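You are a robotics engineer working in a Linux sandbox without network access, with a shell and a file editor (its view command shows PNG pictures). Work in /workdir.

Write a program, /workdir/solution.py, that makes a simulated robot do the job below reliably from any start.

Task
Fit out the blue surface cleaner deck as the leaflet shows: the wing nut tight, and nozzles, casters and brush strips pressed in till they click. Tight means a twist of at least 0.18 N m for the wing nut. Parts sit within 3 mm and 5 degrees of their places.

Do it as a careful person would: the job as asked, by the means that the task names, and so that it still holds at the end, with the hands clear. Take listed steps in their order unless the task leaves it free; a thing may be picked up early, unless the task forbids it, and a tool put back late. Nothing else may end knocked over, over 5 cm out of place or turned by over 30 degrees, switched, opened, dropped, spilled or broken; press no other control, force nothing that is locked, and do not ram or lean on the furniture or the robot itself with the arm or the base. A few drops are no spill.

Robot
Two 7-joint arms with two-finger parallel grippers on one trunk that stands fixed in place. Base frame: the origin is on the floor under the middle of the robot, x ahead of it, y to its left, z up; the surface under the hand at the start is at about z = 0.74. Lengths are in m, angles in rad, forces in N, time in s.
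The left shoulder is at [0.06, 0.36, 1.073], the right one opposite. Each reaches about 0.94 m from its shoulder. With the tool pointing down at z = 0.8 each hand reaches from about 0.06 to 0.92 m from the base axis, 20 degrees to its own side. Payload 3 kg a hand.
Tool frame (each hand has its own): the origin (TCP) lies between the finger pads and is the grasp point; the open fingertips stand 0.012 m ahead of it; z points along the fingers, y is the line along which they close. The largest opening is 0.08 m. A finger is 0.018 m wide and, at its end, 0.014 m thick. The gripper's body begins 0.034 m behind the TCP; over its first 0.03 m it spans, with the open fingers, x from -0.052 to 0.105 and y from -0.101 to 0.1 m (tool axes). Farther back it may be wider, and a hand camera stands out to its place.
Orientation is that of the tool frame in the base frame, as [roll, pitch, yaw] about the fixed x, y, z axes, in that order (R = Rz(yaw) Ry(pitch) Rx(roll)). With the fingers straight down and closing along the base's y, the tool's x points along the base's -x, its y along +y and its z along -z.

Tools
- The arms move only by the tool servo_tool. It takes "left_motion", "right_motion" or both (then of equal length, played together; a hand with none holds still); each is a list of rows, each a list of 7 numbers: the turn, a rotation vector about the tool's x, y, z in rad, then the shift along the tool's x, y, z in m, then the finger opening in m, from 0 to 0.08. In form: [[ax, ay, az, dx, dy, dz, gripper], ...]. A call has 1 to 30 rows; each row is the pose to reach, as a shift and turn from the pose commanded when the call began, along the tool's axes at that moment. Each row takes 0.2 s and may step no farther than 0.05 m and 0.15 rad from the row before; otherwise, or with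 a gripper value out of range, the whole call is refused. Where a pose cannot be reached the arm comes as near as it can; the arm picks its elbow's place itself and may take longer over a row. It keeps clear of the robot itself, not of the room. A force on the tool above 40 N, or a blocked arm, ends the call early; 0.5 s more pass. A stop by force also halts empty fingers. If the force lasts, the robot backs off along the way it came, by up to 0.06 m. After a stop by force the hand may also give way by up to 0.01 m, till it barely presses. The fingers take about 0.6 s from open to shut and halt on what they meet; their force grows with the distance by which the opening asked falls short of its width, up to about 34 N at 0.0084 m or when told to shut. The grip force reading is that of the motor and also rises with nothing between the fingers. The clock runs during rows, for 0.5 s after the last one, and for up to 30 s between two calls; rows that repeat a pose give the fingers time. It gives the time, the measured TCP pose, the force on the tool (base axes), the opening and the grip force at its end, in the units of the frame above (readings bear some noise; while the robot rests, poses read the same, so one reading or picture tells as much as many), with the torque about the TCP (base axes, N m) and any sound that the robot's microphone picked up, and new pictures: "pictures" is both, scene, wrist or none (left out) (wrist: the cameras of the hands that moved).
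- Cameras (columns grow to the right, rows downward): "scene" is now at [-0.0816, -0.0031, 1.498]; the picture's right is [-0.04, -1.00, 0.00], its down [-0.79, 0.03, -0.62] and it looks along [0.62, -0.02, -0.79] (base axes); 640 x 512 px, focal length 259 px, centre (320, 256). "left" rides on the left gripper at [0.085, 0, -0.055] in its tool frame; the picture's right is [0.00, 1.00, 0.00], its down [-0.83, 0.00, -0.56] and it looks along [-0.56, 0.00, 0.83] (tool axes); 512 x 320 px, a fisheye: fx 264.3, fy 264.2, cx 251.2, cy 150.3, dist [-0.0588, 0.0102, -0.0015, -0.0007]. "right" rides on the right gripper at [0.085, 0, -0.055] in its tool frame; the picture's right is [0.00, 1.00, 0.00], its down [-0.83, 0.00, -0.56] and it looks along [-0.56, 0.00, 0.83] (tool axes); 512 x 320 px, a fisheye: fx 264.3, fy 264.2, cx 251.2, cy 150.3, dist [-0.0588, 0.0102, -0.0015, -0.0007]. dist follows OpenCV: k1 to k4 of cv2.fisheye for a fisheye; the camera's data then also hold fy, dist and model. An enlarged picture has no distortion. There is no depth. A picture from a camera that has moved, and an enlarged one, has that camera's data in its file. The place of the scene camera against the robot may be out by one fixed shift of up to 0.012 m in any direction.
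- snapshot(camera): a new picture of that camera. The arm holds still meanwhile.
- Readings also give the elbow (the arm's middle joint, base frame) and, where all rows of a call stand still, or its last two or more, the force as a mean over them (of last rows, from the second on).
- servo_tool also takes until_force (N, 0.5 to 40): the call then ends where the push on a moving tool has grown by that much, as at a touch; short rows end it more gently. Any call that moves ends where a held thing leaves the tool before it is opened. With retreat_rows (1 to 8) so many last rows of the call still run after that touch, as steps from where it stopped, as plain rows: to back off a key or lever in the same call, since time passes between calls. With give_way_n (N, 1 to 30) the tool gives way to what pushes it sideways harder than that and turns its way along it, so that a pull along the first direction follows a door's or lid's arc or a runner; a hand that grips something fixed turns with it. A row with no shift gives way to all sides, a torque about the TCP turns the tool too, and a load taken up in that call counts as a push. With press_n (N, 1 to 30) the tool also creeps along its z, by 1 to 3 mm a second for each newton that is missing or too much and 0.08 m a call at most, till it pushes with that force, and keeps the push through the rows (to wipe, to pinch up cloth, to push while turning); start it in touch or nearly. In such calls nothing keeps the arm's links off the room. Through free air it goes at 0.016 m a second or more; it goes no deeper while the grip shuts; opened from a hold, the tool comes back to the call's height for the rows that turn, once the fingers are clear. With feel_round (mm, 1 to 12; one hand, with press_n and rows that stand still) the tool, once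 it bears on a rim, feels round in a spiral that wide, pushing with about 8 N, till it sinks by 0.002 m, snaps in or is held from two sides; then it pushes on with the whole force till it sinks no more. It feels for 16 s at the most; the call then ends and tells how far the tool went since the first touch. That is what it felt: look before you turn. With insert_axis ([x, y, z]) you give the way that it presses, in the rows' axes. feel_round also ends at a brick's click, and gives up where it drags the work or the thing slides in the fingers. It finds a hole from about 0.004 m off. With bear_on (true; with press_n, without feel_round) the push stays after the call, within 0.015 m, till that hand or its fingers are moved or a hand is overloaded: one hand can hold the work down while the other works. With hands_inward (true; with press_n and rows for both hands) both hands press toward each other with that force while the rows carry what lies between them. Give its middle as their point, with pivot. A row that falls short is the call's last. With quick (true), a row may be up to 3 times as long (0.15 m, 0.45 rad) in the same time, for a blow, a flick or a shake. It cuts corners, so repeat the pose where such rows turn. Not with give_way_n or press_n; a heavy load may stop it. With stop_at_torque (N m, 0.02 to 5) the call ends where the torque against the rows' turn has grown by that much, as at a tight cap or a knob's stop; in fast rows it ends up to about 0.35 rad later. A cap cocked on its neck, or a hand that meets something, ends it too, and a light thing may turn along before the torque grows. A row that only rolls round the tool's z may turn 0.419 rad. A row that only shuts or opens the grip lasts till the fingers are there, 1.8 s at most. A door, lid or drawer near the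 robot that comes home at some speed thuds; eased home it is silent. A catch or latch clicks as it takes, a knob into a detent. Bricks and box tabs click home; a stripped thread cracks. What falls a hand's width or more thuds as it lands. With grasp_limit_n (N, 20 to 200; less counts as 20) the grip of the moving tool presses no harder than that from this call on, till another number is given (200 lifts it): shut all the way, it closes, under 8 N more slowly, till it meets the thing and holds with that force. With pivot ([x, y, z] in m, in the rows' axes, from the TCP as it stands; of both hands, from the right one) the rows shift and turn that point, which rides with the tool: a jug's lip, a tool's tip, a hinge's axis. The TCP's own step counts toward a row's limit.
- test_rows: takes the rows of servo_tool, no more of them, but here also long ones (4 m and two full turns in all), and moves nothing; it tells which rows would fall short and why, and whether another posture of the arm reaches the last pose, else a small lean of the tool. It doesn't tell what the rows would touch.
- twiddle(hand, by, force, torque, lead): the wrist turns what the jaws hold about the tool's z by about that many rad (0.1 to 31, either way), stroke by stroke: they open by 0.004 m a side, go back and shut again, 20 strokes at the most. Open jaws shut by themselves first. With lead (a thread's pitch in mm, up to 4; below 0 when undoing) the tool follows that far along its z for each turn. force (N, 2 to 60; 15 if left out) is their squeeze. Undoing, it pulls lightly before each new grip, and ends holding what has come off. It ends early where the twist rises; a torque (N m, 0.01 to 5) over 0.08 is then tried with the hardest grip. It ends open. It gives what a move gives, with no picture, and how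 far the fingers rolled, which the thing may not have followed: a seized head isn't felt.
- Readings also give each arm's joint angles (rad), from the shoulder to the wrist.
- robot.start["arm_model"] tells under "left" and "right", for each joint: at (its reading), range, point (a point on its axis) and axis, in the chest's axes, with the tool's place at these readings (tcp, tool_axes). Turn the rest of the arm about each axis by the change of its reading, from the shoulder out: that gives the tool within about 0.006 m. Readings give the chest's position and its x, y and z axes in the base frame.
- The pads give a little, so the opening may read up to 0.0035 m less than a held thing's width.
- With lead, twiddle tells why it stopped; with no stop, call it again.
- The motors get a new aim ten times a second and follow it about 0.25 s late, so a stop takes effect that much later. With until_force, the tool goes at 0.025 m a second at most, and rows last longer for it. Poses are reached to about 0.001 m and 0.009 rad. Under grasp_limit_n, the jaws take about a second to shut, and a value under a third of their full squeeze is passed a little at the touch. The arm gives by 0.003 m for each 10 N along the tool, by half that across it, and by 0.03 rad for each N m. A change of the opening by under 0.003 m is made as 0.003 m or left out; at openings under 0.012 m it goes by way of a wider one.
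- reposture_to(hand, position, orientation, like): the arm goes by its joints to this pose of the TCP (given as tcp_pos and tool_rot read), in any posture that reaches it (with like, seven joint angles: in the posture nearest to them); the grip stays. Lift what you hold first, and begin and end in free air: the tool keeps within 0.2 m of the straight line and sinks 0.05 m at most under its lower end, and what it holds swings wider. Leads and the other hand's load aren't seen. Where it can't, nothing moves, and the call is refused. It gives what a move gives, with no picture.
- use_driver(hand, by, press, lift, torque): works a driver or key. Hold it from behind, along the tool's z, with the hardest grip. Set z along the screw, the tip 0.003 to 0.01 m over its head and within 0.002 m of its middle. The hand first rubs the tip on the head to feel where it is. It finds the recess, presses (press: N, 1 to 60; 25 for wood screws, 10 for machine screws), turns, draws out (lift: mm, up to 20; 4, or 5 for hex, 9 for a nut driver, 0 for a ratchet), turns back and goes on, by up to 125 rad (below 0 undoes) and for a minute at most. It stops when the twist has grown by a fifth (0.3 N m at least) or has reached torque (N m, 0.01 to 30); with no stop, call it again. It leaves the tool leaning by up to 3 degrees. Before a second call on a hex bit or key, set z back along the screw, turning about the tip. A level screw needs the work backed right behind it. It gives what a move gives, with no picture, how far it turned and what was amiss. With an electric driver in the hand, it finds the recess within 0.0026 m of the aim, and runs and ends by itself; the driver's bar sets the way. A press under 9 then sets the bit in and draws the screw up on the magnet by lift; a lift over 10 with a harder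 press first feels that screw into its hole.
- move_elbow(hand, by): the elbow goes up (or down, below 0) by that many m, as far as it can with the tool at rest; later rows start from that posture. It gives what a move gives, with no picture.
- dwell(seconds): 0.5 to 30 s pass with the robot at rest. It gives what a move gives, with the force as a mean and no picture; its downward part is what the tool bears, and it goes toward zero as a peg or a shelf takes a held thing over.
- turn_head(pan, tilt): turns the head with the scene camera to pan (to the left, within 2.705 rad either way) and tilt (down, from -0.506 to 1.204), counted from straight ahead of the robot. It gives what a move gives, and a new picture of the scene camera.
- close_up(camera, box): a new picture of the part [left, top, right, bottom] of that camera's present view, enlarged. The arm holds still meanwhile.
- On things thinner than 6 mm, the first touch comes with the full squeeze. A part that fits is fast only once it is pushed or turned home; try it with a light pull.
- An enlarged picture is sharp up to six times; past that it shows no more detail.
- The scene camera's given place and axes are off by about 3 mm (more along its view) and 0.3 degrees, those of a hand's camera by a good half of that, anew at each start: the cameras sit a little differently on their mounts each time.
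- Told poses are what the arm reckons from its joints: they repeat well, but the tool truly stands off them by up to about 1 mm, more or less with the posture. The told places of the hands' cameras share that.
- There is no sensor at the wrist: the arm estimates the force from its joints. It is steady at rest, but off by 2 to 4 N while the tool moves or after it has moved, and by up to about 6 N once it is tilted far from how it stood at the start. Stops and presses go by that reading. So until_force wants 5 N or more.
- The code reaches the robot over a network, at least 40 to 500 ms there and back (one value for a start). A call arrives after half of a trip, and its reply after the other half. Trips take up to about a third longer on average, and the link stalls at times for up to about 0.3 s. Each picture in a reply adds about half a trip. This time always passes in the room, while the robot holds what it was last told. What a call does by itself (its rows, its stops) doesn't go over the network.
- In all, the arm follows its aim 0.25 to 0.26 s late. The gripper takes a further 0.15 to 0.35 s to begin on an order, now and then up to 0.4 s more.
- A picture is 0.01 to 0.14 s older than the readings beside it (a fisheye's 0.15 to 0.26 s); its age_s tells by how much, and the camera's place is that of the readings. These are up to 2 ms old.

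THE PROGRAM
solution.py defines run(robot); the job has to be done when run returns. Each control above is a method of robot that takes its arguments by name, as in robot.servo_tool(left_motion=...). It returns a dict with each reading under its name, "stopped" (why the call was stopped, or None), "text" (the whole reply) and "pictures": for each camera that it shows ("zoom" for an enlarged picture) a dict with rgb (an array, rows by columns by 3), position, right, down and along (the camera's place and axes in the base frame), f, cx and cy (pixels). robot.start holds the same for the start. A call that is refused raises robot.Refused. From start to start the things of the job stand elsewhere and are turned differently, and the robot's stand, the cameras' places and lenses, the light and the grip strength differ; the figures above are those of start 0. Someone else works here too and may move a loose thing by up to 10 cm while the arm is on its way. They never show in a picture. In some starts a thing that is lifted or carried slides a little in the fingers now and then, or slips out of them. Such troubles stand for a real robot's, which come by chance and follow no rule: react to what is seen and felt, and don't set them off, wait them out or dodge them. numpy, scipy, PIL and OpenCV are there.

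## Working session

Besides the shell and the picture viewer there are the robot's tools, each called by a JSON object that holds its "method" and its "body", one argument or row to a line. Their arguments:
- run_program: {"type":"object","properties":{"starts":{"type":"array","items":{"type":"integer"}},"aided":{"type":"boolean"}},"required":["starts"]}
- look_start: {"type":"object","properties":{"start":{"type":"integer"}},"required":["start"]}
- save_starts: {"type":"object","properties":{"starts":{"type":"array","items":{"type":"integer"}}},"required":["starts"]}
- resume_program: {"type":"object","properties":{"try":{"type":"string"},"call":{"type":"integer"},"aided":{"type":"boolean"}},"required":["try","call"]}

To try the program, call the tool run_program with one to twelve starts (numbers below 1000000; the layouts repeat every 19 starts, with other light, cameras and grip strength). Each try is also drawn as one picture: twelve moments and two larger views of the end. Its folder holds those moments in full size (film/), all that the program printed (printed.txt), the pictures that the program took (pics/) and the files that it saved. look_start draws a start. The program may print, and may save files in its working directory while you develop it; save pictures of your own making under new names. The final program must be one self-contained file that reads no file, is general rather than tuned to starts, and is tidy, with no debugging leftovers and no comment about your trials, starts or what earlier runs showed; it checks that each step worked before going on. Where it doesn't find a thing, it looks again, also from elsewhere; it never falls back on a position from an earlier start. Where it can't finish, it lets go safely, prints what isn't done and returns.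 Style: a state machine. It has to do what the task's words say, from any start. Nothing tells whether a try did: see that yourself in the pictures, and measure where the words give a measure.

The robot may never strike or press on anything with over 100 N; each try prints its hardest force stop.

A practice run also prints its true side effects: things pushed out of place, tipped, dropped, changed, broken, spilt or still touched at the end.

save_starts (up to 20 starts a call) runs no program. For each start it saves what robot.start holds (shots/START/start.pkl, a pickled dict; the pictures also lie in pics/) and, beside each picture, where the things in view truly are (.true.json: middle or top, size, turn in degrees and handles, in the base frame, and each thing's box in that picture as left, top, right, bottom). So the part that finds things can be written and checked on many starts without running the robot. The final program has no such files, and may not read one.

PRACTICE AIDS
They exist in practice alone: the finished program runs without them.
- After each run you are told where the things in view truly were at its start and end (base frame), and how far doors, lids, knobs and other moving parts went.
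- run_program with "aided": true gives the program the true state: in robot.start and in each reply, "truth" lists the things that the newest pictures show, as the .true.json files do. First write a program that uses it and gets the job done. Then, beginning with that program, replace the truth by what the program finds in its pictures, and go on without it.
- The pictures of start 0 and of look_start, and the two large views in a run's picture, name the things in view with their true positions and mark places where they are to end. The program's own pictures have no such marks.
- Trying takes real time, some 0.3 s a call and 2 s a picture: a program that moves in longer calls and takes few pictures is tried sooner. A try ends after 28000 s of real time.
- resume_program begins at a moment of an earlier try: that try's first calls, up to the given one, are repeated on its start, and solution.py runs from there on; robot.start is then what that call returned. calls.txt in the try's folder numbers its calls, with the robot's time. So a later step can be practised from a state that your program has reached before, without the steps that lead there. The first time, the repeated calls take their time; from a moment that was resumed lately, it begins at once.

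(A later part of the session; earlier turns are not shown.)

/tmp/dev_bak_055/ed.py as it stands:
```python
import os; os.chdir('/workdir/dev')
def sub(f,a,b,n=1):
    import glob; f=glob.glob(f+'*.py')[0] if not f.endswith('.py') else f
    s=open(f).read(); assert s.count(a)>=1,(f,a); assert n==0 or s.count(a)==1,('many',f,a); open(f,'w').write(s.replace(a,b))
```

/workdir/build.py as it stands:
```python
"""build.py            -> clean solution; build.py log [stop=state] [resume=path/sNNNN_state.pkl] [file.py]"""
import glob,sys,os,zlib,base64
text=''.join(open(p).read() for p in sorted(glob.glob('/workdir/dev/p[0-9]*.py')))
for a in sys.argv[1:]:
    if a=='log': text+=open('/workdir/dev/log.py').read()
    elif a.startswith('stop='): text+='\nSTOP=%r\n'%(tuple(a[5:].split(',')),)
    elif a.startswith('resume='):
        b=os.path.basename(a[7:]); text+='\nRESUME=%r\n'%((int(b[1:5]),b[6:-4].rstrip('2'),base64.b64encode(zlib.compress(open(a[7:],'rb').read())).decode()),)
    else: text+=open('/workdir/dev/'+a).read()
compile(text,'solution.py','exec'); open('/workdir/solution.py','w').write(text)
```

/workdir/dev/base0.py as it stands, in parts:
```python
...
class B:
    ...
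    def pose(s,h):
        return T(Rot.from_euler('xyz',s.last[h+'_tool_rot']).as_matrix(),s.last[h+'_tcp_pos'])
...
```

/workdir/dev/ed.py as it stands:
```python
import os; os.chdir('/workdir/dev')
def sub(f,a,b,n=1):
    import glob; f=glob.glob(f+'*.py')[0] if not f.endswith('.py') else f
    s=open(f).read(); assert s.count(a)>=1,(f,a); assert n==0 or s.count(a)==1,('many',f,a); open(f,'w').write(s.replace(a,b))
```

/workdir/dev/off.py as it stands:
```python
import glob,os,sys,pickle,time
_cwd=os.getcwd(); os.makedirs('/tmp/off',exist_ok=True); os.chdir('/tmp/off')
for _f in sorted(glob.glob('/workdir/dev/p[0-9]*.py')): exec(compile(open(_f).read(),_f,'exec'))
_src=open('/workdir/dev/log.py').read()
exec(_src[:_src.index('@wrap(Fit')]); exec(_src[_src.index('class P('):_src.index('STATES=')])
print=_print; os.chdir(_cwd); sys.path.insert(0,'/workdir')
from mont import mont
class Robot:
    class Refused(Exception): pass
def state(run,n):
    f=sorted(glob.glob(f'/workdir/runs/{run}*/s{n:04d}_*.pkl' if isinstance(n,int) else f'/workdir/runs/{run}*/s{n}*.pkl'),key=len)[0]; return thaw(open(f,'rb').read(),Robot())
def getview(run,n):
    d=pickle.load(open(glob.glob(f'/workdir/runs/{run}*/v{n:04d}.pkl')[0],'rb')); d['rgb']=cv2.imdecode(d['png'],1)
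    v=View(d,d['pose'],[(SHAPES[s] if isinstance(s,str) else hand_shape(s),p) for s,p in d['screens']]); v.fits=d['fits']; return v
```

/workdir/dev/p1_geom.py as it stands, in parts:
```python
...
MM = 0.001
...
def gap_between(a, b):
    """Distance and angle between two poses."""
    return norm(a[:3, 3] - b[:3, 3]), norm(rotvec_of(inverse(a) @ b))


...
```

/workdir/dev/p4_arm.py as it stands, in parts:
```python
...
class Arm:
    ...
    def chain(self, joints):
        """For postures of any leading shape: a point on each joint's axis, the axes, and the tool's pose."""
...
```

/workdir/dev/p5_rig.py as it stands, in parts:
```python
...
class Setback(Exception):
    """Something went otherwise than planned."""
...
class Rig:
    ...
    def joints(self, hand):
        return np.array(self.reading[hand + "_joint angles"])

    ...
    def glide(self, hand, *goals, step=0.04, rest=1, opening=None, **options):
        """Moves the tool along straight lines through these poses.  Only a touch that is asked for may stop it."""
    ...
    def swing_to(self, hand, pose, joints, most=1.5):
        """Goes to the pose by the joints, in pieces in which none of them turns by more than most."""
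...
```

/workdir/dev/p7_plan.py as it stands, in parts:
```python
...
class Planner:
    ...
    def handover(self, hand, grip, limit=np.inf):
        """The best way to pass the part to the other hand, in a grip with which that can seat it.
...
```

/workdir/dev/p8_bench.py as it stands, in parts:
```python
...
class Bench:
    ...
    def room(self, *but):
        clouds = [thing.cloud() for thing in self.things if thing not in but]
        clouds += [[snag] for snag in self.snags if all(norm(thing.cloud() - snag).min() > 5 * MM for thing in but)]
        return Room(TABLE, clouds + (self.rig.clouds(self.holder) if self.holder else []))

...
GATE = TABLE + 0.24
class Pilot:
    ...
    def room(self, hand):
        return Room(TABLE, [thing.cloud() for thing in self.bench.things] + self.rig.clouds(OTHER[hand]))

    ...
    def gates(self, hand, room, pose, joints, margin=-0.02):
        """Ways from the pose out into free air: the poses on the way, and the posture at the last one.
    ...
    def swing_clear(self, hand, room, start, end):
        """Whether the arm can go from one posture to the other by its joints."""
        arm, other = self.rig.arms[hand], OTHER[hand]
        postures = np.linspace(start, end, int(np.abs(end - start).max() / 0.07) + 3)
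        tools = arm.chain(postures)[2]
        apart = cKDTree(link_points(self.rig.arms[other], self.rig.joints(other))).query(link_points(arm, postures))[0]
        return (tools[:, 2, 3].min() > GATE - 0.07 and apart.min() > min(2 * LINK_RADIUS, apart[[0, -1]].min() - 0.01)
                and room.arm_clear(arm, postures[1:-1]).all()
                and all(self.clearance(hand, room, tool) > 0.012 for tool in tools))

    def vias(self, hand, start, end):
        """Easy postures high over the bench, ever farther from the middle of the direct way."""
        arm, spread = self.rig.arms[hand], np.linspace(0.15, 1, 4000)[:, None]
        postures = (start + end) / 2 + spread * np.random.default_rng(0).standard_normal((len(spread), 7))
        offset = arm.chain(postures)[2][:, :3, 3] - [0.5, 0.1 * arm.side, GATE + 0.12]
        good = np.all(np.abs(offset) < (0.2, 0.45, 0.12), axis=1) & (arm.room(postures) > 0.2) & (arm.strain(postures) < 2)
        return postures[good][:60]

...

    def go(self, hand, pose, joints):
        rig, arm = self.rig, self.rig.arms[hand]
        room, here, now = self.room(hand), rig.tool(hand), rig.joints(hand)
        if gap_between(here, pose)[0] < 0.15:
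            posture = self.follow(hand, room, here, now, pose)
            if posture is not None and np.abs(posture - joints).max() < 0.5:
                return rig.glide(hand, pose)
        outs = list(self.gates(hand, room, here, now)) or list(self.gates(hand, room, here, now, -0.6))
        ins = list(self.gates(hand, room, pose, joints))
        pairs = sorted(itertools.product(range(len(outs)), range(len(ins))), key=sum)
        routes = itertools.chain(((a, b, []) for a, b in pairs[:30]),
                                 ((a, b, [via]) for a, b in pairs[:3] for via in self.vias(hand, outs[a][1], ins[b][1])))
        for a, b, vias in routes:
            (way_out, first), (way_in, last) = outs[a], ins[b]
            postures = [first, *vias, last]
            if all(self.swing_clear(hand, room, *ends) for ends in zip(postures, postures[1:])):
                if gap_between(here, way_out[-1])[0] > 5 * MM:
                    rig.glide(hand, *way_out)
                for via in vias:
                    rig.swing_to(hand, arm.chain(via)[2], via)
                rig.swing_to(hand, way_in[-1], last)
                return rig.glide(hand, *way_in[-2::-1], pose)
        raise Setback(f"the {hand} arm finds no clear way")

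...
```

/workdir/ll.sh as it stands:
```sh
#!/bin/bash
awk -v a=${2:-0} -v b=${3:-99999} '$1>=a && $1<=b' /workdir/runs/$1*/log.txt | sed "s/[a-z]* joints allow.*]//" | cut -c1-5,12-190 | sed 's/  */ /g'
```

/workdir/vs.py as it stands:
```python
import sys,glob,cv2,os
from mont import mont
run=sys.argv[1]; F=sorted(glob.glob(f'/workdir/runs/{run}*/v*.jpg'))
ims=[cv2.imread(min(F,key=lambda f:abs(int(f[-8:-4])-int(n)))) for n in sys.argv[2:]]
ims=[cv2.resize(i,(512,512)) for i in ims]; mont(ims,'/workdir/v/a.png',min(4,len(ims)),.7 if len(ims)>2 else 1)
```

```bash
cd /workdir/dev; python - <<'E'
from ed import *
sub('p8','''        return (tools[:, 2, 3].min() > GATE - 0.07 and apart.min()''','''        return (tools[:, 2, 3].min() > min(GATE - 0.07, tools[0, 2, 3] - 3 * MM)
                and apart.min()''')
sub('p8','''    def go(self, hand, pose, joints):
        rig, arm = self.rig, self.rig.arms[hand]
''','''    def routes(self, hand, outs, ins):
        """A way out, the postures to swing through, and a way in; the plainest first."""
        pairs = [(outs[a], ins[b]) for a, b in sorted(itertools.product(range(len(outs)), range(len(ins))), key=sum)]
        for (way_out, first), (way_in, last) in pairs[:30]:
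            yield way_out, [first, last], way_in
        for (way_out, first), (way_in, last) in pairs[:3]:
            yield from ((way_out, [first, via, last], way_in) for via in self.vias(hand, first, last))

    def go(self, hand, pose, joints):
        """Goes straight, or out into free air and there by the joints.  With no straight way out, it swings at once."""
        rig, arm = self.rig, self.rig.arms[hand]
''')
s=open('p8_bench.py').read()
a=s.index("        outs = list(self.gates(hand, room, here, now)) or"); b=s.index('        raise Setback(f"the {hand} arm finds no clear way")')
s=s[:a]+'''        ins = list(self.gates(hand, room, pose, joints))
        for outs in (self.gates(hand, room, here, now), [([here], now)], self.gates(hand, room, here, now, -0.6)):
            for way_out, postures, way_in in self.routes(hand, list(outs), ins):
                if all(self.swing_clear(hand, room, *ends) for ends in zip(postures, postures[1:])):
                    if gap_between(here, way_out[-1])[0] > 5 * MM:
                        rig.glide(hand, *way_out)
                    for via in postures[1:-1]:
                        rig.swing_to(hand, arm.chain(via)[2], via)
                    rig.swing_to(hand, way_in[-1], postures[-1])
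                    return rig.glide(hand, *way_in[-2::-1], pose)
'''+s[b:]
open('p8_bench.py','w').write(s)
E
cd /workdir; cat > /tmp/t4.py <<'E'
exec(open('/workdir/dev/off.py').read())
np.set_printoptions(precision=3,suppress=True,linewidth=200)
for st in ('0356_hand_over','0357_hand_over'):
    job=state('056_start37',st)
    rig,b,p=job.rig,job.bench,job.pilot
    rig.glide=lambda hand,*g,**k: print(' glide',[x[:3,3] for x in g])
    def sw(hand,pose,j):
        arm=rig.arms[hand]; room=p.room(hand)
        ps=np.linspace(sw.j,j,12); ts=arm.chain(ps)[2]
        print(' swing',pose[:3,3],j,'\n   z',ts[:,2,3],'\n   x',ts[:,0,3],'\n   y',ts[:,1,3]); sw.j=j
    sw.j=rig.joints('right'); rig.swing_to=sw
    g=job.handover.giver; t=time.time()
    p.go(g.hand,g.tool,g.joints); print(time.time()-t)
E
python /tmp/t4.py; ./ll.sh 056_start45 590 606 | cut -c1-200;  ./ll.sh 056_start45 691 705 | cut -c1-200
```

```text
 swing [ 0.45  -0.013  0.98 ] [-0.752  0.163  1.233  2.497  1.737  0.942 -2.57 ] 
   z [0.814 0.837 0.864 0.888 0.905 0.912 0.913 0.913 0.917 0.93  0.952 0.98 ] 
   x [0.415 0.472 0.513 0.537 0.546 0.543 0.531 0.513 0.493 0.473 0.458 0.45 ] 
   y [-0.369 -0.372 -0.374 -0.372 -0.361 -0.34  -0.305 -0.257 -0.198 -0.133 -0.07  -0.013]
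 glide [array([ 0.45 , -0.013,  0.962])]
0.5934731960296631
 swing [ 0.457 -0.011  0.98 ] [-0.135  0.358  0.532  2.145  1.08   1.368 -2.418] 
   z [0.905 0.941 0.986 1.023 1.041 1.036 1.012 0.98  0.955 0.944 0.954 0.98 ] 
   x [0.415 0.501 0.568 0.611 0.634 0.638 0.626 0.6   0.564 0.522 0.484 0.457] 
   y [-0.368 -0.342 -0.33  -0.329 -0.333 -0.332 -0.316 -0.28  -0.223 -0.154 -0.08  -0.011]
 glide [array([ 0.457, -0.011,  0.962])]
0.5776984691619873
 590 servo l dt 2.1 [0.467, 0.3617, 0.8281] F [1.7, 0.5, -1.5] Tz 0.16 w 0.0076 j7 -3.136 
 590 == route
 590 == seat strip left tilt 15 cost 1.0 at [0.49, 0.106, 0.839] spot [126.0, -24.0, 20.0] w 8 
 591 servo l dt 2.9 [0.4674, 0.3611, 0.9805] F [2.5, -2.0, -3.0] Tz 0.06 w 0.0076 j7 -3.505 
 592 repos l dt 2.9 [0.4909, 0.1053, 0.98] F [2.9, -0.9, -0.2] Tz 0.01 w 0.0076 j7 -2.852 
 593 servo l dt 1.8 [0.4894, 0.1063, 0.8681] F [2.0, -1.2, -1.2] Tz 0.04 w 0.0076 j7 -2.855 
 594 in hand [-0.8 0.2 -0.6] [0.4 0.2 0.3]
 595 seat moved [-0.6 -0.4 0. ]
 595 view 594 backing 0.56/0.56/0.63 [0.464 0.092 0.858]
 595 view 595 groove 0.60/0.60/0.36 [ 0.465 -0.02 0.784]
 596 servo l dt 6.7 [0.4899, 0.1039, 0.8595] F [1.0, -1.3, -1.1] Tz 0.01 w 0.0076 j7 -2.806 
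 597 servo l {'until_force': 15} dt 4.1 [0.4905, 0.1055, 0.8438] F [1.1, -0.9, 1.8] Tz 0.14 w 0.0076 j7 -2.847 stopped in row 16 (left hand): the force on the tool changed by as
 597 over 6.0 [0.6 0.8] [ 0.6 -1. -0.2]
 598 servo l {'until_force': 7} dt 1.4 [0.4904, 0.1056, 0.8436] F [2.4, -0.8, 0.8] Tz 0.13 w 0.0076 j7 -2.852 stopped in row 3 (left hand): the force on the tool changed by as m
 598 over 5.9 [0.5 1. ] [ 0.7 -0.6 -0.2]
 598 over 5.9 [0.5 1. ] [ 0.7 -0.6 -0.2]
 598 over 5.9 [0.5 1. ] [ 0.7 -0.6 -0.2]
 599 servo l {'press_n': 14} dt 2.1 [0.4903, 0.1062, 0.8429] F [-0.4, 3.6, 13.9] Tz 0.21 w 0.0076 j7 -2.859 
 600 servo l {'press_n': 19} dt 2.1 [0.4905, 0.1067, 0.8419] F [-4.1, 5.9, 18.5] Tz 0.22 w 0.0078 j7 -2.862 
 601 servo l {'press_n': 24} dt 2.1 [0.4906, 0.1071, 0.8414] F [-6.4, 7.2, 24.1] Tz 0.21 w 0.0078 j7 -2.864 
 602 servo l {'press_n': 30} dt 2.1 [0.4908, 0.1076, 0.8408] F [-8.2, 8.4, 29.3] Tz 0.28 w 0.0081 j7 -2.866 
 602 over 3.3 [ 2. -0.1] [0.7 0.2 0.1]
 603 servo l {'until_force': 15} dt 2.1 [0.4903, 0.1056, 0.8518] F [2.4, 1.3, -1.7] Tz 0.01 w 0.0076 j7 -2.847 
 603 ## seat: the strip did not go home
 603 == recover
 603 == route
 603 == seat strip left tilt 15 cost 1.0 at [0.491, 0.106, 0.838] spot [126.0, -24.0, 20.0] w 8 
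 604 servo l dt 1.4 [0.491, 0.1065, 0.8674] F [-1.5, 1.3, -1.5] Tz 0.08 w 0.0076 j7 -2.852 
 605 in hand [ 4.5 -0.3 -0.5] [0.4 4.7 2. ]
 605 view 605 backing 0.88/0.88/0.72 [0.47 0.091 0.856]
 605 ## seat: the strip has slid in the fingers
 605 == recover
 605 == route
 605 == lay_down
 606 servo l dt 8.6 [0.4912, 0.1058, 0.98] F [0.9, 1.4, -1.5] Tz 0.14 w 0.0076 j7 -2.859 
 691 servo r dt 2.1 [0.6477, -0.2892, 0.8365] F [0.4, 1.8, -3.4] Tz 0.0 w 0.0073 j7 -0.768 
 691 == route
 691 == seat strip right tilt 6 cost 0.9 at [0.339, -0.044, 0.838] spot [126.0, 24.0, 20.0] w 8 
 692 servo r dt 3.5 [0.6474, -0.2893, 0.9804] F [0.7, 0.4, -1.8] Tz 0.09 w 0.0073 j7 -0.871 
 693 repos r dt 3.0 [0.3399, -0.0444, 0.9796] F [-1.5, -0.6, -0.8] Tz -0.08 w 0.0073 j7 -0.981 
 694 servo r dt 1.6 [0.3385, -0.0444, 0.8677] F [-1.3, -1.0, 0.4] Tz 0.15 w 0.0076 j7 -0.721 
 695 in hand [13.6 1.7 7. ] [ 3.2 -9.4 -7.9]
 695 view 695 backing 0.66/0.66/0.52 [ 0.356 -0.033 0.85 ]
 695 ## seat: the strip has slid in the fingers
 695 == recover
 695 == route
 695 == seat strip right tilt 9 cost 0.8 at [0.337, -0.025, 0.847] spot [126.0, 24.0, 20.0] w 8 
 696 servo r dt 6.2 [0.3368, -0.025, 0.8761] F [-2.2, 1.1, 0.4] Tz 0.18 w 0.0076 j7 -0.447 
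 697 in hand [ 0.1 -0.2 -0.2] [ 1.3 -2.7 0.2]
 698 seat moved [-0.4 -0.1 0. ]
 698 view 697 backing 0.83/0.83/0.52 [ 0.355 -0.017 0.859]
 698 view 698 groove 0.47/0.47/0.42 [ 0.465 -0.02 0.784]
 699 servo r dt 7.2 [0.3381, -0.0249, 0.8691] F [-2.5, -4.0, -0.2] Tz 0.25 w 0.0076 j7 -0.545 
 700 servo r {'until_force': 15} dt 3.2 [0.3378, -0.0262, 0.8602] F [-3.9, 1.0, 3.5] Tz 0.04 w 0.0076 j7 -0.499 stopped in row 12 (right hand): the force on the tool changed by 
 700 over 12.6 [0.6 1. ] [-2.6 -2.9 -0.4]
 701 servo r {'until_force': 7} dt 1.3 [0.3379, -0.0266, 0.8602] F [-2.5, -0.5, 1.9] Tz -0.11 w 0.0076 j7 -0.49 stopped in row 2 (right hand): the force on the tool changed by a
 701 over 12.7 [0.2 1.2] [-2.2 -2.5 -0.2]
 702 servo r {'press_n': 9} dt 2.1 [0.3379, -0.0268, 0.8601] F [-6.8, -2.0, 8.5] Tz -0.2 w 0.0076 j7 -0.489 
 702 over 12.6 [0.2 1.7] [-2.2 -2.5 -0.3]
 702 over 12.6 [0.2 1.7] [-2.2 -2.5 -0.3]
 702 over 12.6 [0.2 1.7] [-2.2 -2.5 -0.3]
 703 servo r {'until_force': 15} dt 1.7 [0.3395, -0.0267, 0.8711] F [-1.5, 2.0, -1.1] Tz 0.08 w 0.0076 j7 -0.517 
 703 ## seat: the strip did not go home
 703 == recover
 703 == route
 703 == seat strip right tilt 11 cost 0.8 at [0.337, -0.024, 0.847] spot [126.0, 24.0, 20.0] w 8 
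 704 servo r dt 2.1 [0.3361, -0.0245, 0.8761] F [-0.4, 0.8, -3.0] Tz -0.03 w 0.0076 j7 -0.443 
 705 in hand [-0.1 -0.1 2.4] [ 2.2 -9.3 -0.6]
 705 view 705 backing 0.84/0.84/0.56 [ 0.356 -0.035 0.852]
 705 ## seat: the strip has slid in the fingers
 705 == recover
 705 == lay_down
```

```bash
cd /workdir; python build.py log resume=runs/056_start37/s0357_hand_over.pkl stop=tick_off; tail -5 solution.py | cut -c1-200
```

```text
    log('end clock',job.rig.reading['clock'])

RESUME=(357, 'hand_over', 'eJzMnQk8lN37/+1UtrRYkqSSVPa9chQ1JSJJpJJlhOxLkhZLiGRLJUlEREJU1hoilUSLGVnGMlpUlkTa8z9j6Nmfi//r8fp9vZ7Xg3ve97nP9TnXcq57bpMf2ykuJmYm+lc4l5WXvaOnvbNHbDibo72HZ+zJ2CVGsVLhbFouVg6x4

STOP=('tick_off',)
```

{"method": "resume_program", "body": {
  "try": "056_start37",
  "call": 357
}}

```text
start 37: the program ran to its end; ended at 765 s after 41 calls; force stops 0; side effects: none; picture: runs/057_start37/film.png
truly, at the start (base frame, m): ball bearing middle [0.298, -0.003, 0.744], turned -107.0 degrees; spray bar middle [0.555, -0.465, 0.749], turned -83.0 degrees; wing nut middle [0.298, -0.314, 0.747], turned 174.0 degrees; cleaner nozzle middle [0.286, -0.245, 0.75], turned 0.0 degrees; cleaner nozzle middle [0.314, -0.185, 0.75], turned -167.0 degrees; stem caster middle [0.707, -0.344, 0.753], turned -31.0 degrees; stem caster middle [0.383, -0.231, 0.776], turned 28.0 degrees; stem caster middle [0.449, -0.362, 0.753], turned 92.0 degrees; stem caster middle [0.703, -0.253, 0.753], turned -20.0 degrees; brush strip middle [0.449, 0.17, 0.758], turned 6.0 degrees; brush strip middle [0.417, 0.244, 0.758], turned 2.0 degrees; brush strip middle [0.555, 0.33, 0.758], turned -2.0 degrees; brush strip middle [0.458, 0.42, 0.758], turned -7.0 degrees;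 new piston middle [0.43, 0.515, 0.772], turned -90.0 degrees; piston collar middle [0.43, 0.515, 0.747], turned -90.0 degrees; cleaner deck middle [0.465, -0.02, 0.79], turned -90.0 degrees
truly, at the end (base frame, m): ball bearing middle [0.465, -0.02, 0.796], turned 45.0 degrees; spray bar middle [0.465, -0.02, 0.81], turned 90.0 degrees; wing nut middle [0.465, -0.02, 0.827], turned 63.0 degrees; cleaner nozzle middle [0.465, 0.072, 0.82], turned 171.0 degrees; cleaner nozzle middle [0.465, -0.112, 0.821], turned -165.0 degrees; stem caster middle [0.582, 0.093, 0.82], turned -90.0 degrees; stem caster middle [0.583, -0.142, 0.82], turned -90.0 degrees; stem caster middle [0.348, -0.142, 0.82], turned -90.0 degrees; stem caster middle [0.703, -0.253, 0.753], turned -20.0 degrees; brush strip middle [0.449, 0.17, 0.758], turned 6.0 degrees; brush strip middle [0.417, 0.244, 0.758], turned 2.0 degrees; brush strip middle [0.555, 0.33, 0.758], turned -2.0 degrees; brush strip middle [0.458, 0.42, 0.758], turned -7.0 degrees; cleaner deck middle [0.465, -0.02, 0.79], turned -90.0 degrees; parts block middle [0.486, -0.247, 0.751], turned -92.0 degrees; ceramic plunger middle [0.151, -0.94, 0.76], turned -180.0 degrees
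```

```bash
cd /workdir; df -h /workdir | tail -1; python build.py log; free -m | head -2
```

```text
/dev/vda        252G  8.2G   73G  11% /
               total        used        free      shared  buff/cache   available
Mem:            3984         371        3570          13         296        3612
```

{"method": "run_program", "body": {
  "starts": [46,47,48,49]
}}

```text
start 46: the program ran to its end; ended at 1290 s after 637 calls; force stops 0; side effects: none; picture: runs/058_start46/film.png
truly, at the start (base frame, m): ball bearing middle [0.577, -0.212, 0.744], turned 34.0 degrees; spray bar middle [0.486, -0.471, 0.749], turned 150.0 degrees; wing nut middle [0.442, -0.1, 0.747], turned -35.0 degrees; cleaner nozzle middle [0.459, -0.256, 0.75], turned 42.0 degrees; cleaner nozzle middle [0.839, -0.403, 0.75], turned 74.0 degrees; stem caster middle [0.514, -0.36, 0.753], turned -179.0 degrees; stem caster middle [0.431, -0.372, 0.753], turned 88.0 degrees; stem caster middle [0.849, -0.305, 0.753], turned -32.0 degrees; stem caster middle [0.67, -0.433, 0.753], turned -85.0 degrees; brush strip middle [0.585, 0.128, 0.758], turned -3.0 degrees; brush strip middle [0.61, 0.188, 0.758], turned 0.0 degrees; brush strip middle [0.61, 0.238, 0.758], turned 0.0 degrees; brush strip middle [0.649, 0.361, 0.758], turned 0.0 degrees; parts block middle [0.645, -0.325, 0.751], turned -90.0 degrees; cleaner deck middle [0.615, -0.07, 0.79], turned -90.0 degrees; leaflet middle [0.947, 0.018, 0.873], turned -80.0 degrees
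truly, at the end (base frame, m): ball bearing middle [0.615, -0.07, 0.796], turned 3.0 degrees; spray bar middle [0.615, -0.07, 0.81], turned -90.0 degrees; wing nut middle [0.615, -0.07, 0.827], turned 50.0 degrees; cleaner nozzle middle [0.615, -0.162, 0.82], turned -90.0 degrees; cleaner nozzle middle [0.615, 0.022, 0.82], turned 164.0 degrees; stem caster middle [0.732, 0.042, 0.82], turned -90.0 degrees; stem caster middle [0.497, -0.192, 0.82], turned -90.0 degrees; stem caster middle [0.497, 0.042, 0.82], turned -90.0 degrees; stem caster middle [0.732, -0.192, 0.82], turned -89.0 degrees; brush strip middle [0.504, -0.07, 0.827], turned 90.0 degrees; brush strip middle [0.725, -0.07, 0.827], turned -90.0 degrees; brush strip middle [0.615, -0.181, 0.827], turned 180.0 degrees; brush strip middle [0.614, 0.04, 0.827], turned -1.0 degrees; pressure knob middle [0.64, 0.63, 0.825], turned -90.0 degrees; ceramic plunger middle [0.301, -0.99, 0.76], turned -180.0 degrees; ceramic plunger middle [0.243, -0.99, 0.76], turned -180.0 degrees
bearing fitted
bar fitted
pick: the nut lies otherwise than it seemed
nut fitted
nozzle fitted
nozzle fitted
caster fitted
caster fitted
pick: the right arm finds no clear way
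caster fitted
caster fitted
strip fitted
strip fitted
strip fitted
strip fitted
all parts are fitted

start 47: the program ran to its end; ended at 1542 s after 611 calls; force stops 0; side effects: none; picture: runs/058_start47/film.png
truly, at the start (base frame, m): ball bearing middle [0.331, -0.091, 0.744], turned 106.0 degrees; spray bar middle [0.56, -0.383, 0.749], turned -2.0 degrees; wing nut middle [0.405, -0.261, 0.747], turned 89.0 degrees; cleaner nozzle middle [0.361, -0.239, 0.75], turned -69.0 degrees; cleaner nozzle middle [0.705, -0.327, 0.75], turned 41.0 degrees; stem caster middle [0.391, -0.402, 0.753], turned 170.0 degrees; stem caster middle [0.499, -0.187, 0.753], turned -81.0 degrees; stem caster middle [0.689, -0.218, 0.753], turned 15.0 degrees; stem caster middle [0.424, -0.194, 0.753], turned 100.0 degrees; brush strip middle [0.559, 0.173, 0.758], turned 5.0 degrees; brush strip middle [0.51, 0.238, 0.758], turned 0.0 degrees; brush strip middle [0.527, 0.318, 0.758], turned -7.0 degrees; brush strip middle [0.475, 0.404, 0.758], turned -180.0 degrees; parts block middle [0.545, -0.275, 0.751], turned -90.0 degrees; cleaner deck middle [0.515, -0.02, 0.79], turned -90.0 degrees; leaflet middle [0.812, 0.056, 0.873], turned -90.0 degrees
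truly, at the end (base frame, m): ball bearing middle [0.515, -0.02, 0.796], turned 1.0 degrees; spray bar middle [0.515, -0.02, 0.81], turned 90.0 degrees; wing nut middle [0.515, -0.02, 0.827], turned 69.0 degrees; cleaner nozzle middle [0.515, -0.112, 0.82], turned -164.0 degrees; cleaner nozzle middle [0.514, 0.072, 0.82], turned 45.0 degrees; stem caster middle [0.632, -0.142, 0.82], turned -90.0 degrees; stem caster middle [0.397, 0.093, 0.82], turned -90.0 degrees; stem caster middle [0.632, 0.093, 0.82], turned -90.0 degrees; stem caster middle [0.397, -0.142, 0.82], turned -90.0 degrees; brush strip middle [0.404, -0.02, 0.827], turned 90.0 degrees; brush strip middle [0.515, -0.131, 0.827], turned 180.0 degrees; brush strip middle [0.625, -0.02, 0.827], turned -90.0 degrees; brush strip middle [0.515, 0.091, 0.827], turned 1.0 degrees; pressure knob middle [0.54, 0.68, 0.825], turned -90.0 degrees; new piston middle [0.48, 0.515, 0.772], turned -90.0 degrees; piston collar middle [0.48, 0.515, 0.747], turned -90.0 degrees
pick: the bearing lies otherwise than it seemed
bearing fitted
bar fitted
pick: the right arm finds no clear way
nut fitted
nozzle fitted
nozzle fitted
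caster fitted
pick: the left hand did not get where it was sent
caster fitted
pick: the left hand did not get where it was sent
pick: the right hand did not get where it was sent
caster fitted
caster fitted
strip fitted
strip fitted
strip fitted
strip fitted
all parts are fitted

start 48: the program ran to its end; ended at 1550 s after 677 calls; force stops 0; side effects: none; picture: runs/058_start48/film.png
truly, at the start (base frame, m): ball bearing middle [0.695, -0.078, 0.744], turned -29.0 degrees; spray bar middle [0.618, -0.458, 0.749], turned 3.0 degrees; wing nut middle [0.381, -0.264, 0.747], turned -174.0 degrees; cleaner nozzle middle [0.677, -0.399, 0.75], turned -169.0 degrees; cleaner nozzle middle [0.389, -0.45, 0.75], turned 23.0 degrees; stem caster middle [0.695, -0.276, 0.753], turned -48.0 degrees; stem caster middle [0.385, -0.352, 0.753], turned 106.0 degrees; stem caster middle [0.521, -0.519, 0.753], turned -107.0 degrees; stem caster middle [0.521, -0.244, 0.753], turned -106.0 degrees; brush strip middle [0.4, 0.12, 0.758], turned 0.0 degrees; brush strip middle [0.443, 0.382, 0.758], turned 3.0 degrees; brush strip middle [0.616, 0.213, 0.758], turned -5.0 degrees; brush strip middle [0.531, 0.288, 0.758], turned -2.0 degrees; cleaner deck middle [0.515, -0.07, 0.79], turned -90.0 degrees; parts block middle [0.545, -0.325, 0.751], turned -90.0 degrees; new piston middle [0.48, 0.465, 0.772], turned -90.0 degrees
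truly, at the end (base frame, m): ball bearing middle [0.515, -0.07, 0.796], turned 76.0 degrees; spray bar middle [0.515, -0.07, 0.81], turned 90.0 degrees; wing nut middle [0.515, -0.07, 0.827], turned 42.0 degrees; cleaner nozzle middle [0.515, 0.022, 0.82], turned -44.0 degrees; cleaner nozzle middle [0.515, -0.162, 0.82], turned 17.0 degrees; stem caster middle [0.398, 0.043, 0.82], turned -90.0 degrees; stem caster middle [0.632, -0.193, 0.82], turned -91.0 degrees; stem caster middle [0.633, 0.042, 0.82], turned -90.0 degrees; stem caster middle [0.397, -0.192, 0.82], turned -90.0 degrees; brush strip middle [0.404, -0.07, 0.827], turned 90.0 degrees; brush strip middle [0.515, -0.181, 0.827], turned 179.0 degrees; brush strip middle [0.626, -0.07, 0.827], turned -90.0 degrees; brush strip middle [0.515, 0.041, 0.827], turned -1.0 degrees; pressure knob middle [0.54, 0.63, 0.825], turned -90.0 degrees; scrap tray middle [0.51, 0.83, 0.753], turned -90.0 degrees; new piston middle [0.48, 0.465, 0.772], turned -90.0 degrees
bearing fitted
bar fitted
nut fitted
nozzle fitted
nozzle fitted
caster fitted
caster fitted
caster fitted
caster fitted
strip fitted
strip fitted
strip fitted
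seat: the strip did not go home
seat: the strip does not show as it should in the left hand
strip fitted
all parts are fitted

start 49: the program ran to its end; ended at 1246 s after 626 calls; force stops 0; side effects: none; picture: runs/058_start49/film.png
truly, at the start (base frame, m): ball bearing middle [0.44, -0.265, 0.744], turned 85.0 degrees; spray bar middle [0.648, -0.377, 0.749], turned 177.0 degrees; wing nut middle [0.395, -0.073, 0.747], turned 75.0 degrees; cleaner nozzle middle [0.737, -0.155, 0.75], turned 108.0 degrees; cleaner nozzle middle [0.441, -0.33, 0.75], turned 139.0 degrees; stem caster middle [0.822, -0.307, 0.753], turned -157.0 degrees; stem caster middle [0.653, -0.455, 0.753], turned 93.0 degrees; stem caster middle [0.767, -0.061, 0.753], turned -159.0 degrees; stem caster middle [0.484, -0.454, 0.753], turned -9.0 degrees; brush strip middle [0.468, 0.442, 0.758], turned -173.0 degrees; brush strip middle [0.505, 0.201, 0.758], turned -174.0 degrees; brush strip middle [0.547, 0.282, 0.758], turned 3.0 degrees; brush strip middle [0.481, 0.352, 0.758], turned 0.0 degrees; parts block middle [0.595, -0.275, 0.751], turned -90.0 degrees; cleaner deck middle [0.565, -0.02, 0.79], turned -90.0 degrees
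truly, at the end (base frame, m): ball bearing middle [0.565, -0.02, 0.796], turned 151.0 degrees; spray bar middle [0.565, -0.02, 0.81], turned -90.0 degrees; wing nut middle [0.565, -0.02, 0.827], turned 150.0 degrees; cleaner nozzle middle [0.565, 0.072, 0.821], turned -103.0 degrees; cleaner nozzle middle [0.566, -0.112, 0.82], turned -160.0 degrees; stem caster middle [0.448, 0.092, 0.82], turned -90.0 degrees; stem caster middle [0.682, 0.092, 0.82], turned -90.0 degrees; stem caster middle [0.448, -0.143, 0.82], turned -90.0 degrees; stem caster middle [0.683, -0.142, 0.82], turned -90.0 degrees; brush strip middle [0.565, -0.131, 0.827], turned -180.0 degrees; brush strip middle [0.455, -0.02, 0.827], turned 91.0 degrees; brush strip middle [0.676, -0.02, 0.827], turned -90.0 degrees; brush strip middle [0.565, 0.09, 0.827], turned 0.0 degrees; pressure knob middle [0.59, 0.68, 0.825], turned -90.0 degrees; ceramic plunger middle [0.251, -0.94, 0.76], turned -180.0 degrees; new piston middle [0.53, 0.515, 0.772], turned -90.0 degrees
seat: the bearing has slipped out of the right hand
bearing fitted
bar fitted
nut fitted
nozzle fitted
nozzle fitted
caster fitted
caster fitted
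caster fitted
caster fitted
strip fitted
strip fitted
strip fitted
strip fitted
all parts are fitted
```

```bash
cd /workdir; for r in 47; do for n in $(grep -E "did not get where" runs/058_start$r/log.txt | awk '{print $1}'); do ./ll.sh 058_start$r $((n-2)) $n | grep -vE "== (recover|choose)" | cut -c1-260; echo; done; done; n=$(grep -E "did not get where" runs/056_start33/log.txt | awk '{print $1}'); ./ll.sh 056_start33 $((n-2)) $n | cut -c1-260;  n=$(grep -E "did not go home" runs/058_start48/log.txt | awk '{print $1}'); ./ll.sh 058_start48 $((n-12)) $((n+3)) | cut -c1-160
```

```text
 310 servo l dt 25.3 [0.6327, -0.1366, 0.9807] F [0.4, -1.7, 0.9] Tz 0.05 w 0.0338 j7 -0.688 
 311 repos l dt 2.1 [0.3528, -0.2097, 0.9799] F [2.7, -0.5, 3.2] Tz 0.16 w 0.0338 j7 -1.112 
 312 servo l dt 0.9 [0.3525, -0.2098, 0.9711] F [1.7, -0.5, 2.0] Tz 0.21 w 0.0338 j7 -1.096 left hand out of reach, approached as far as the arm can: row 1 (row 1: the arm wou
 312 ## pick: the left hand did not get where it was sent
 312 == pick caster right tilt 17 cost 2.2 at [0.685, -0.218, 0.755] spot [2.0, 0.0, 14.0] w 65 

 364 servo l dt 27.4 [0.601, 0.0929, 0.9806] F [0.7, -0.9, 0.0] Tz 0.14 w 0.0456 j7 -1.215 
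 365 repos l dt 1.9 [0.3525, -0.2099, 0.9799] F [2.6, -0.7, 1.0] Tz 0.15 w 0.0456 j7 -1.105 
 366 servo l dt 0.9 [0.3523, -0.2096, 0.9712] F [0.6, 0.8, 1.7] Tz 0.06 w 0.0456 j7 -1.091 left hand out of reach, approached as far as the arm can: row 1 (row 1: the arm woul
 366 ## pick: the left hand did not get where it was sent
 366 == make_room
 366 == pick caster right tilt 18 cost 1.1 at [0.39, -0.206, 0.761] spot [0.0, 0.0, -10.0] w 10 aside

 375 servo r dt 1.4 [0.3724, -0.2113, 0.8189] F [-0.9, -1.3, 1.3] Tz 0.16 w 0.0797 j7 -0.239 
 376 view 376 caster 0.64/0.64/1.00 [ 0.423 -0.194 0.752]
 377 servo r dt 2.2 [0.3724, -0.2113, 0.8189] F [-0.9, -1.3, 1.2] Tz 0.16 w 0.0167 j7 -0.239 right hand out of reach, approached as far as the arm can: row 1 (row 1: joint 3, 
 377 ## pick: the right hand did not get where it was sent
 377 == make_room
 377 == drag

 447 repos r dt 2.2 [0.6349, -0.4326, 0.9826] F [-1.1, 1.9, 1.3] Tz 0.13 w 0.0337 j7 -0.286 
 448 repos r dt 3.0 [0.402, -0.453, 0.9799] F [-0.3, 1.1, 2.2] Tz -0.02 w 0.0337 j7 0.616 
 449 servo r dt 2.3 [0.4021, -0.4542, 0.8427] F [-2.5, 0.8, 0.9] Tz 0.18 w 0.0337 j7 0.386 right hand out of reach, approached as far as the arm can: row 5 (row 5: the arm can
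 449 ## pick: the right hand did not get where it was sent
 449 == recover
 449 == choose
 449 == pick caster right tilt 3 cost 0.5 at [0.417, -0.457, 0.754] spot [0.0, 0.0, -10.0] w 10 
 624 servo l dt 1.2 [0.4858, 0.1618, 0.7686] F [1.5, -1.5, 2.4] Tz 0.22 w 0.0077 j7 0.154 
 624 - strip [0.49 0.133 0.758]
 625 servo l dt 1.9 [0.4856, 0.1614, 0.8279] F [1.2, -2.0, 1.8] Tz -0.1 w 0.0077 j7 0.021 
 625 == route
 625 == seat strip left tilt 0 cost 0.7 at [0.389, -0.094, 0.838] spot [126.0, 24.0, 20.0] w 8 
 626 servo l dt 2.8 [0.485, 0.1603, 0.9801] F [2.0, -4.0, 2.0] Tz 0.03 w 0.0077 j7 -0.305 
 627 repos l dt 2.8 [0.4446, 0.0311, 0.9522] F [1.8, -1.2, 2.6] Tz -0.03 w 0.0077 j7 -1.777 
 628 repos l dt 2.8 [0.3889, -0.0945, 0.9801] F [2.6, -2.3, 0.8] Tz -0.02 w 0.0077 j7 -3.241 
 629 servo l dt 1.4 [0.3893, -0.0942, 0.8682] F [2.3, -2.9, 5.8] Tz 0.02 w 0.0077 j7 -3.082 
 630 in hand [ 1.3 0.6 -0.6] [-0.1 2.1 -0.8]
 631 seat moved [-0.3 -0.2 0. ]
 631 view 630 backing 0.91/0.91/0.59 [ 0.406 -0.091 0.86 ]
 631 view 631 groove 0.48/0.48/0.28 [ 0.515 -0.07 0.784]
 632 servo l dt 6.0 [0.3903, -0.0924, 0.8603] F [-0.3, 1.0, 14.3] Tz 0.13 w 0.0077 j7 -3.159 
 633 servo l {'until_force': 15} dt 1.6 [0.3885, -0.0919, 0.8549] F [-1.7, 0.6, 5.8] Tz 0.25 w 0.0077 j7 -3.152 stopped in row 4 (left hand): the force on the t
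 633 over 19.2 [ 1.9 -0.9] [-3.9 -3.7 -1. ]
 634 servo l {'until_force': 7} dt 1.1 [0.3887, -0.0918, 0.8552] F [-1.7, -1.2, 4.2] Tz 0.19 w 0.0077 j7 -3.156 stopped in row 2 (left hand): the force on the t
 634 over 19.6 [ 1.7 -0.9] [-4.1 -3.9 -1.1]
 635 servo l {'press_n': 9} dt 1.9 [0.3889, -0.092, 0.8551] F [-5.3, 2.5, 10.8] Tz 0.36 w 0.0077 j7 -3.159 
 635 over 19.5 [ 1.6 -0.7] [-4.3 -4. -1.2]
 635 over 19.5 [ 1.6 -0.7] [-4.3 -4. -1.2]
 635 over 19.5 [ 1.6 -0.7] [-4.3 -4. -1.2]
 636 servo l {'until_force': 15} dt 1.1 [0.389, -0.0915, 0.8588] F [-0.4, -0.4, 2.0] Tz 0.23 w 0.0077 j7 -3.168 
 636 ## seat: the strip did not go home
 636 == recover
 636 == route
 636 == seat strip left tilt 2 cost 0.7 at [0.389, -0.093, 0.836] spot [126.0, 24.0, 20.0] w 8 
 637 servo l dt 1.1 [0.3888, -0.0925, 0.8648] F [-4.4, 2.0, -0.2] Tz 0.39 w 0.0081 j7 -3.1 
 638 view 638 backing 0.52/0.52/0.75 [ 0.405 -0.089 0.841]
 638 ## seat: the strip does not show as it should in the left hand
 638 == recover
 638 == lay_down
 639 servo l dt 7.9 [0.3889, -0.0934, 0.9812] F [2.3, -3.0, 2.5] Tz 0.07 w 0.0077 j7 -3.253 
```

```bash
cd /workdir; python vs.py 058_start48 630 631 638; grep -n "def strip_shape" -A32 dev/p2_shapes.py | head -70; grep -n "def strip_end" -A8 dev/p*.py; grep -n "def curve_in_grip" -A32 dev/p3_more.py
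```

```text
56:def strip_shape():
57-    """The edges that show from afar, against the bench."""
58-    inner, outer, lines = STRIP_RADIUS - 4, STRIP_RADIUS + 4, []
59-    for radius, side in ((inner, -1), (outer, 1)):
60-        lines += arc(radius, 0.3, (side, 0), (0, 1), (-STRIP_HALF, STRIP_HALF), 60)
61-    for side in (-1, 1):
62-        way, normal = heading(side * STRIP_HALF), heading(side * (STRIP_HALF + np.pi / 2))
63-        lines += line(inner * way + 0.3 * Z, outer * way + 0.3 * Z, normal, Z)
64-        for radius in (inner, outer):
65-            lines += line(radius * way + Z, radius * way + 17 * Z, Z)
66-    return Shape(strip_solids(False), lines, step=2, spacing=3)
67-
68-
69-def backing_shape():
70-    """The edges of a strip's backing, as they show from close by."""
71-    lines = []
72-    for side, end in itertools.product((-1, 1), (-1, 1)):
73-        way, normal = heading(end * STRIP_HALF), heading(end * (STRIP_HALF + np.pi / 2))
74-        radius, z = STRIP_RADIUS + 4 * side, 7.8 + 7.8 * end
75-        lines += arc(radius, z, (side, 0), span=(-STRIP_HALF, STRIP_HALF), pieces=60)
76-        lines += line(radius * way, radius * way + 15.6 * Z, unit(normal + side * way)) * 3
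77-        lines += line(radius * way + 15.6 * Z, STRIP_RADIUS * way + 15.6 * Z, Z) * 3
78-        lines += line(radius * way, STRIP_RADIUS * way, normal) * 3
79-    return Shape(strip_solids(True), lines, step=1.5, spacing=3)
80-
81-
82-# ---------------------------------------------------------------- the deck and what stands round it
83-
84-RIM, SOCKET_TOP, SOCKET_RADIUS, DECK_FLOOR = 80, 66, 165, 46
85-LUGS = [turn(Z, a * DEG) for a in (45, 135, 225, 315)]
86-
87-
88-def rim_lines():
dev/p6_room.py:162:def strip_end(grip):
dev/p6_room.py-163-    """The end of a strip that lies on the hand camera's side, in the strip's frame."""
dev/p6_room.py-164-    return STRIP_RADIUS * MM * heading(np.sign(grip.pose[1, 0]) * STRIP_HALF) + 8 * MM * Z
dev/p6_room.py-165-
dev/p6_room.py-166-
dev/p6_room.py-167-def strip_grips(angle):
dev/p6_room.py-168-    """A strip is fitted from near its middle, with one of its ends in the hand camera's view."""
dev/p6_room.py-169-    way = heading(angle * DEG)
dev/p6_room.py-170-    grips = [grip for low, cost in ((16, 0), (25, 0.6))
149:    def curve_in_grip(self, views, tool, held):
150-        """The same for a strip, which slides along its curve.  The deck's rim has that curve too, and is painted over."""
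151-        shape, grain, plain = self.shape, 0.6 * self.grain, [view.without_blue() for view in views]
152-        first = Fit(shape, tool @ held, views, GRIP_LEEWAY, (3, 1.5, 0.8, 0.6), tool)
153-
154-        def moved(fit):
155-            return norm(carry(fit.pose, shape.corners) - carry(tool @ held, shape.corners)).mean()
156-
157-        def merit(fit):
158-            dark = min(1, *(self.paint_share(fit.pose, view)[0] / 0.85 for view in plain))
159-            return fit.score * min(fit.seen / max(first.seen, 0.01), 1) * dark ** 2 - 12 * moved(fit)
160-
161-        poses = [tool @ turn(Y, pitch * grain / shape.radius) @ held @ turn(Z, along * grain / (STRIP_RADIUS * MM))
162-                 for pitch, along in itertools.product(range(-16, 17), range(-15, 16))]
163-        guesses = self.ranked(plain, poses, np.arange(-7, 8)[:, None] * grain * tool[:3, 2], 2 * grain)[:40]
164-        guesses += [tool @ shift(*slid * MM) @ held for slid in cuboid((0, -3, 3), (0,), (0, -3, 3))]
165-        for count, reaches, seen in ((50, (4, 2, 1.5), plain), (24, (2, 1.5, 0.8), plain), (10, (1, 0.8, 0.6), views)):
166-            fits = sorted((Fit(shape, guess, seen, GRIP_LEEWAY, reaches, tool) for guess in guesses[:count]), key=merit)
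167-            guesses = [fit.pose for fit in fits[::-1]]
168-        best = max(first, fits[-1], key=merit)
169-        best.pose = blend(tool @ held, best.pose, 0.6 if moved(best) < 4.5 * MM else 1)
170-        return best
171-
172-    def tumble(self, views, strange):
173-        """Poses of any tilt whose paint lies on its colour in the views, and covers the strange pixels of it."""
174-        chance, middle = np.random.default_rng(0), self.shape.paint.mean(axis=0)
175-        paint, clues, seeds = chance.permutation(self.shape.paint)[:48] - middle, [], []
176-        for view, mask in zip(views, strange):
177-            if mask.any():
178-                pixels, scale = np.argwhere(mask)[:, ::-1], view.scale(view.on_level(view.size / 2, TABLE))
179-                far = cv2.distanceTransform(np.uint8(~view.masks[self.colour]), cv2.DIST_L2, 3) / scale
180-                clues.append((view, np.pad(np.minimum(far, 0.008) - 0.008, 1)[None], chance.choice(pixels, 32), scale))
181-                seeds.append(view.on_level(chance.choice(pixels, 3000), TABLE + chance.uniform(0, 0.13, (3000, 1))))
```

View /workdir/v/a.png

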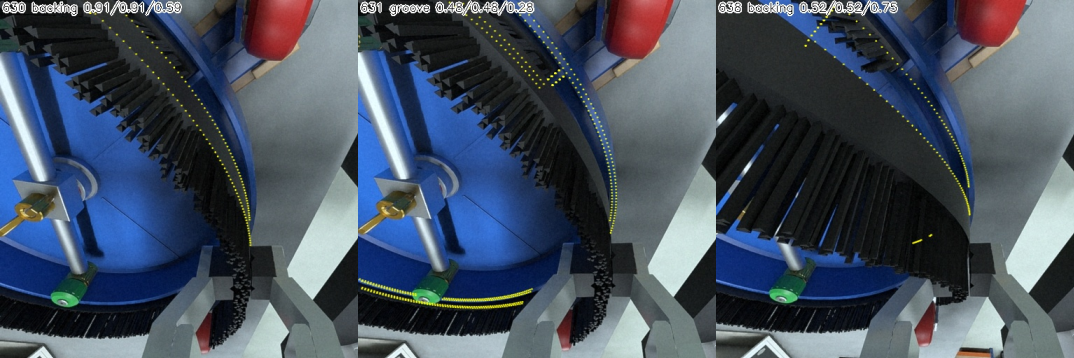

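```bash
cd /workdir; ./ll.sh 058_start48 590 624 | grep -E "view|==|in hand|strip" | cut -c1-170; sed -n 160,193p dev/p6_room.py; grep -n "STRIP_RADIUS, STRIP_HALF\|^STRIP" dev/p2_shapes.py
```

```text
 594 view 594 
 594 == tick_off mem ['864500', '793332']
 594 ## strip fitted
 594 == next_step
 594 == choose
 594 == make_room
 594 == pick strip right tilt 45 cost 2.5 at [0.351, 0.13, 0.771] spot [119.0, 48.0, 20.0] w 8 aside
 601 view 601 strip 0.90/0.90/1.00 [0.4 0.12 0.758]
 604 - strip [0.4 0.12 0.758]
 605 == lay_down
 610 - strip [0.456 0.161 0.758]
 610 == choose
 610 == search
 618 + strip [0.489 0.134 0.758] yaw 40 z [-0. -0. 1.]
 618 view 617 strip 0.82/0.82/1.00 leaflet 0.00/0.00/0.00 [0.458 0.16 0.758]
 618 view 618 strip 0.75/0.75/0.89 [0.489 0.134 0.758]
 618 == choose
 618 == pick strip left tilt 0 cost 0.6 at [0.485, 0.162, 0.768] spot [126.0, 24.0, 20.0] w 8 
 621 view 621 strip 0.63/0.63/1.00 [0.49 0.133 0.758]
 624 - strip [0.49 0.133 0.758]


def strip_end(grip):
    """The end of a strip that lies on the hand camera's side, in the strip's frame."""
    return STRIP_RADIUS * MM * heading(np.sign(grip.pose[1, 0]) * STRIP_HALF) + 8 * MM * Z


def strip_grips(angle):
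    """A strip is fitted from near its middle, with one of its ends in the hand camera's view."""
    way = heading(angle * DEG)
    grips = [grip for low, cost in ((16, 0), (25, 0.6))
             for grip in grips_at(way * STRIP_RADIUS + (low + 4) * Z, [way], 8, cost + abs(angle) / 22, abs(angle) == 11, low)]
    for grip in grips:
        x, _, z = carry(inverse(grip.pose), strip_end(grip)) / MM - [85, 0, -55]
        grip.fitting &= bool(x < -0.15 * z)
    grips += [grip.leaning(lean * DEG) for grip in grips for lean in (15, 28) if tilt_of(grip.pose) < 20 * DEG]
    return grips + grips_at(way * STRIP_RADIUS + 18 * Z, [Z], 37, 2 + abs(angle) / 20)


GRIPS = {
    "bearing": grips_at((0, 0, 5), all_round(12), 32, 0, True, low=1.2),
    "bar": (grips_at((0, 0, 8), [Y], 26, 0, True, low=1.5)
            + [grip for x in (-50, 50) for grip in grips_at((x, 0, 8), [Y, Z], 12, 2)]),
    "nut": (grips_at((0, 0, 8), [Y], 15, 0, True, low=4) + grips_at((0, 0, 16), [X], 40, 0.3, True, step=7.5)
            + grips_at((0, 0, 7), [Z], 15, 1.5)),
    "nozzle": (grips_at((0, 0, 7), all_round(6), 21.2, 0, True, low=2)
               + grips_at((0, 0, -7), all_round(6), 9, 0, high=-1.5) + grips_at((0, 0, 0.7), [Z], 27.5, 1.5)),
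    "caster": (grips_at((0, 0, 27), [Y], 23.4, 0, True) + grips_at((5, 0, 29), [X], 36, 0.7, True)
               + grips_at((0, 0, -10), all_round(6), 10, 0, high=-1.5) + grips_at((2, 0, 14.5), [Z], 65, 2)
               + [grip for angle in (-45, -22, 22) for grip in grips_at((5, 0, 29), [spins(Y, angle * DEG) @ X], 36, 1.5)]),
    "strip": [grip for angle in (0, -11, 11, -22, 22, -33, 33) for grip in strip_grips(angle)],
    "deck": (grips_at((0, 0, 70), [Y], 8.4, 0, low=62, step=360)
             + grips_at((0, 0, 83), all_round(2), 6, 20, low=78.2, step=360)),
}
6:STRIP_RADIUS, STRIP_HALF = 128, 43.9 * DEG
```

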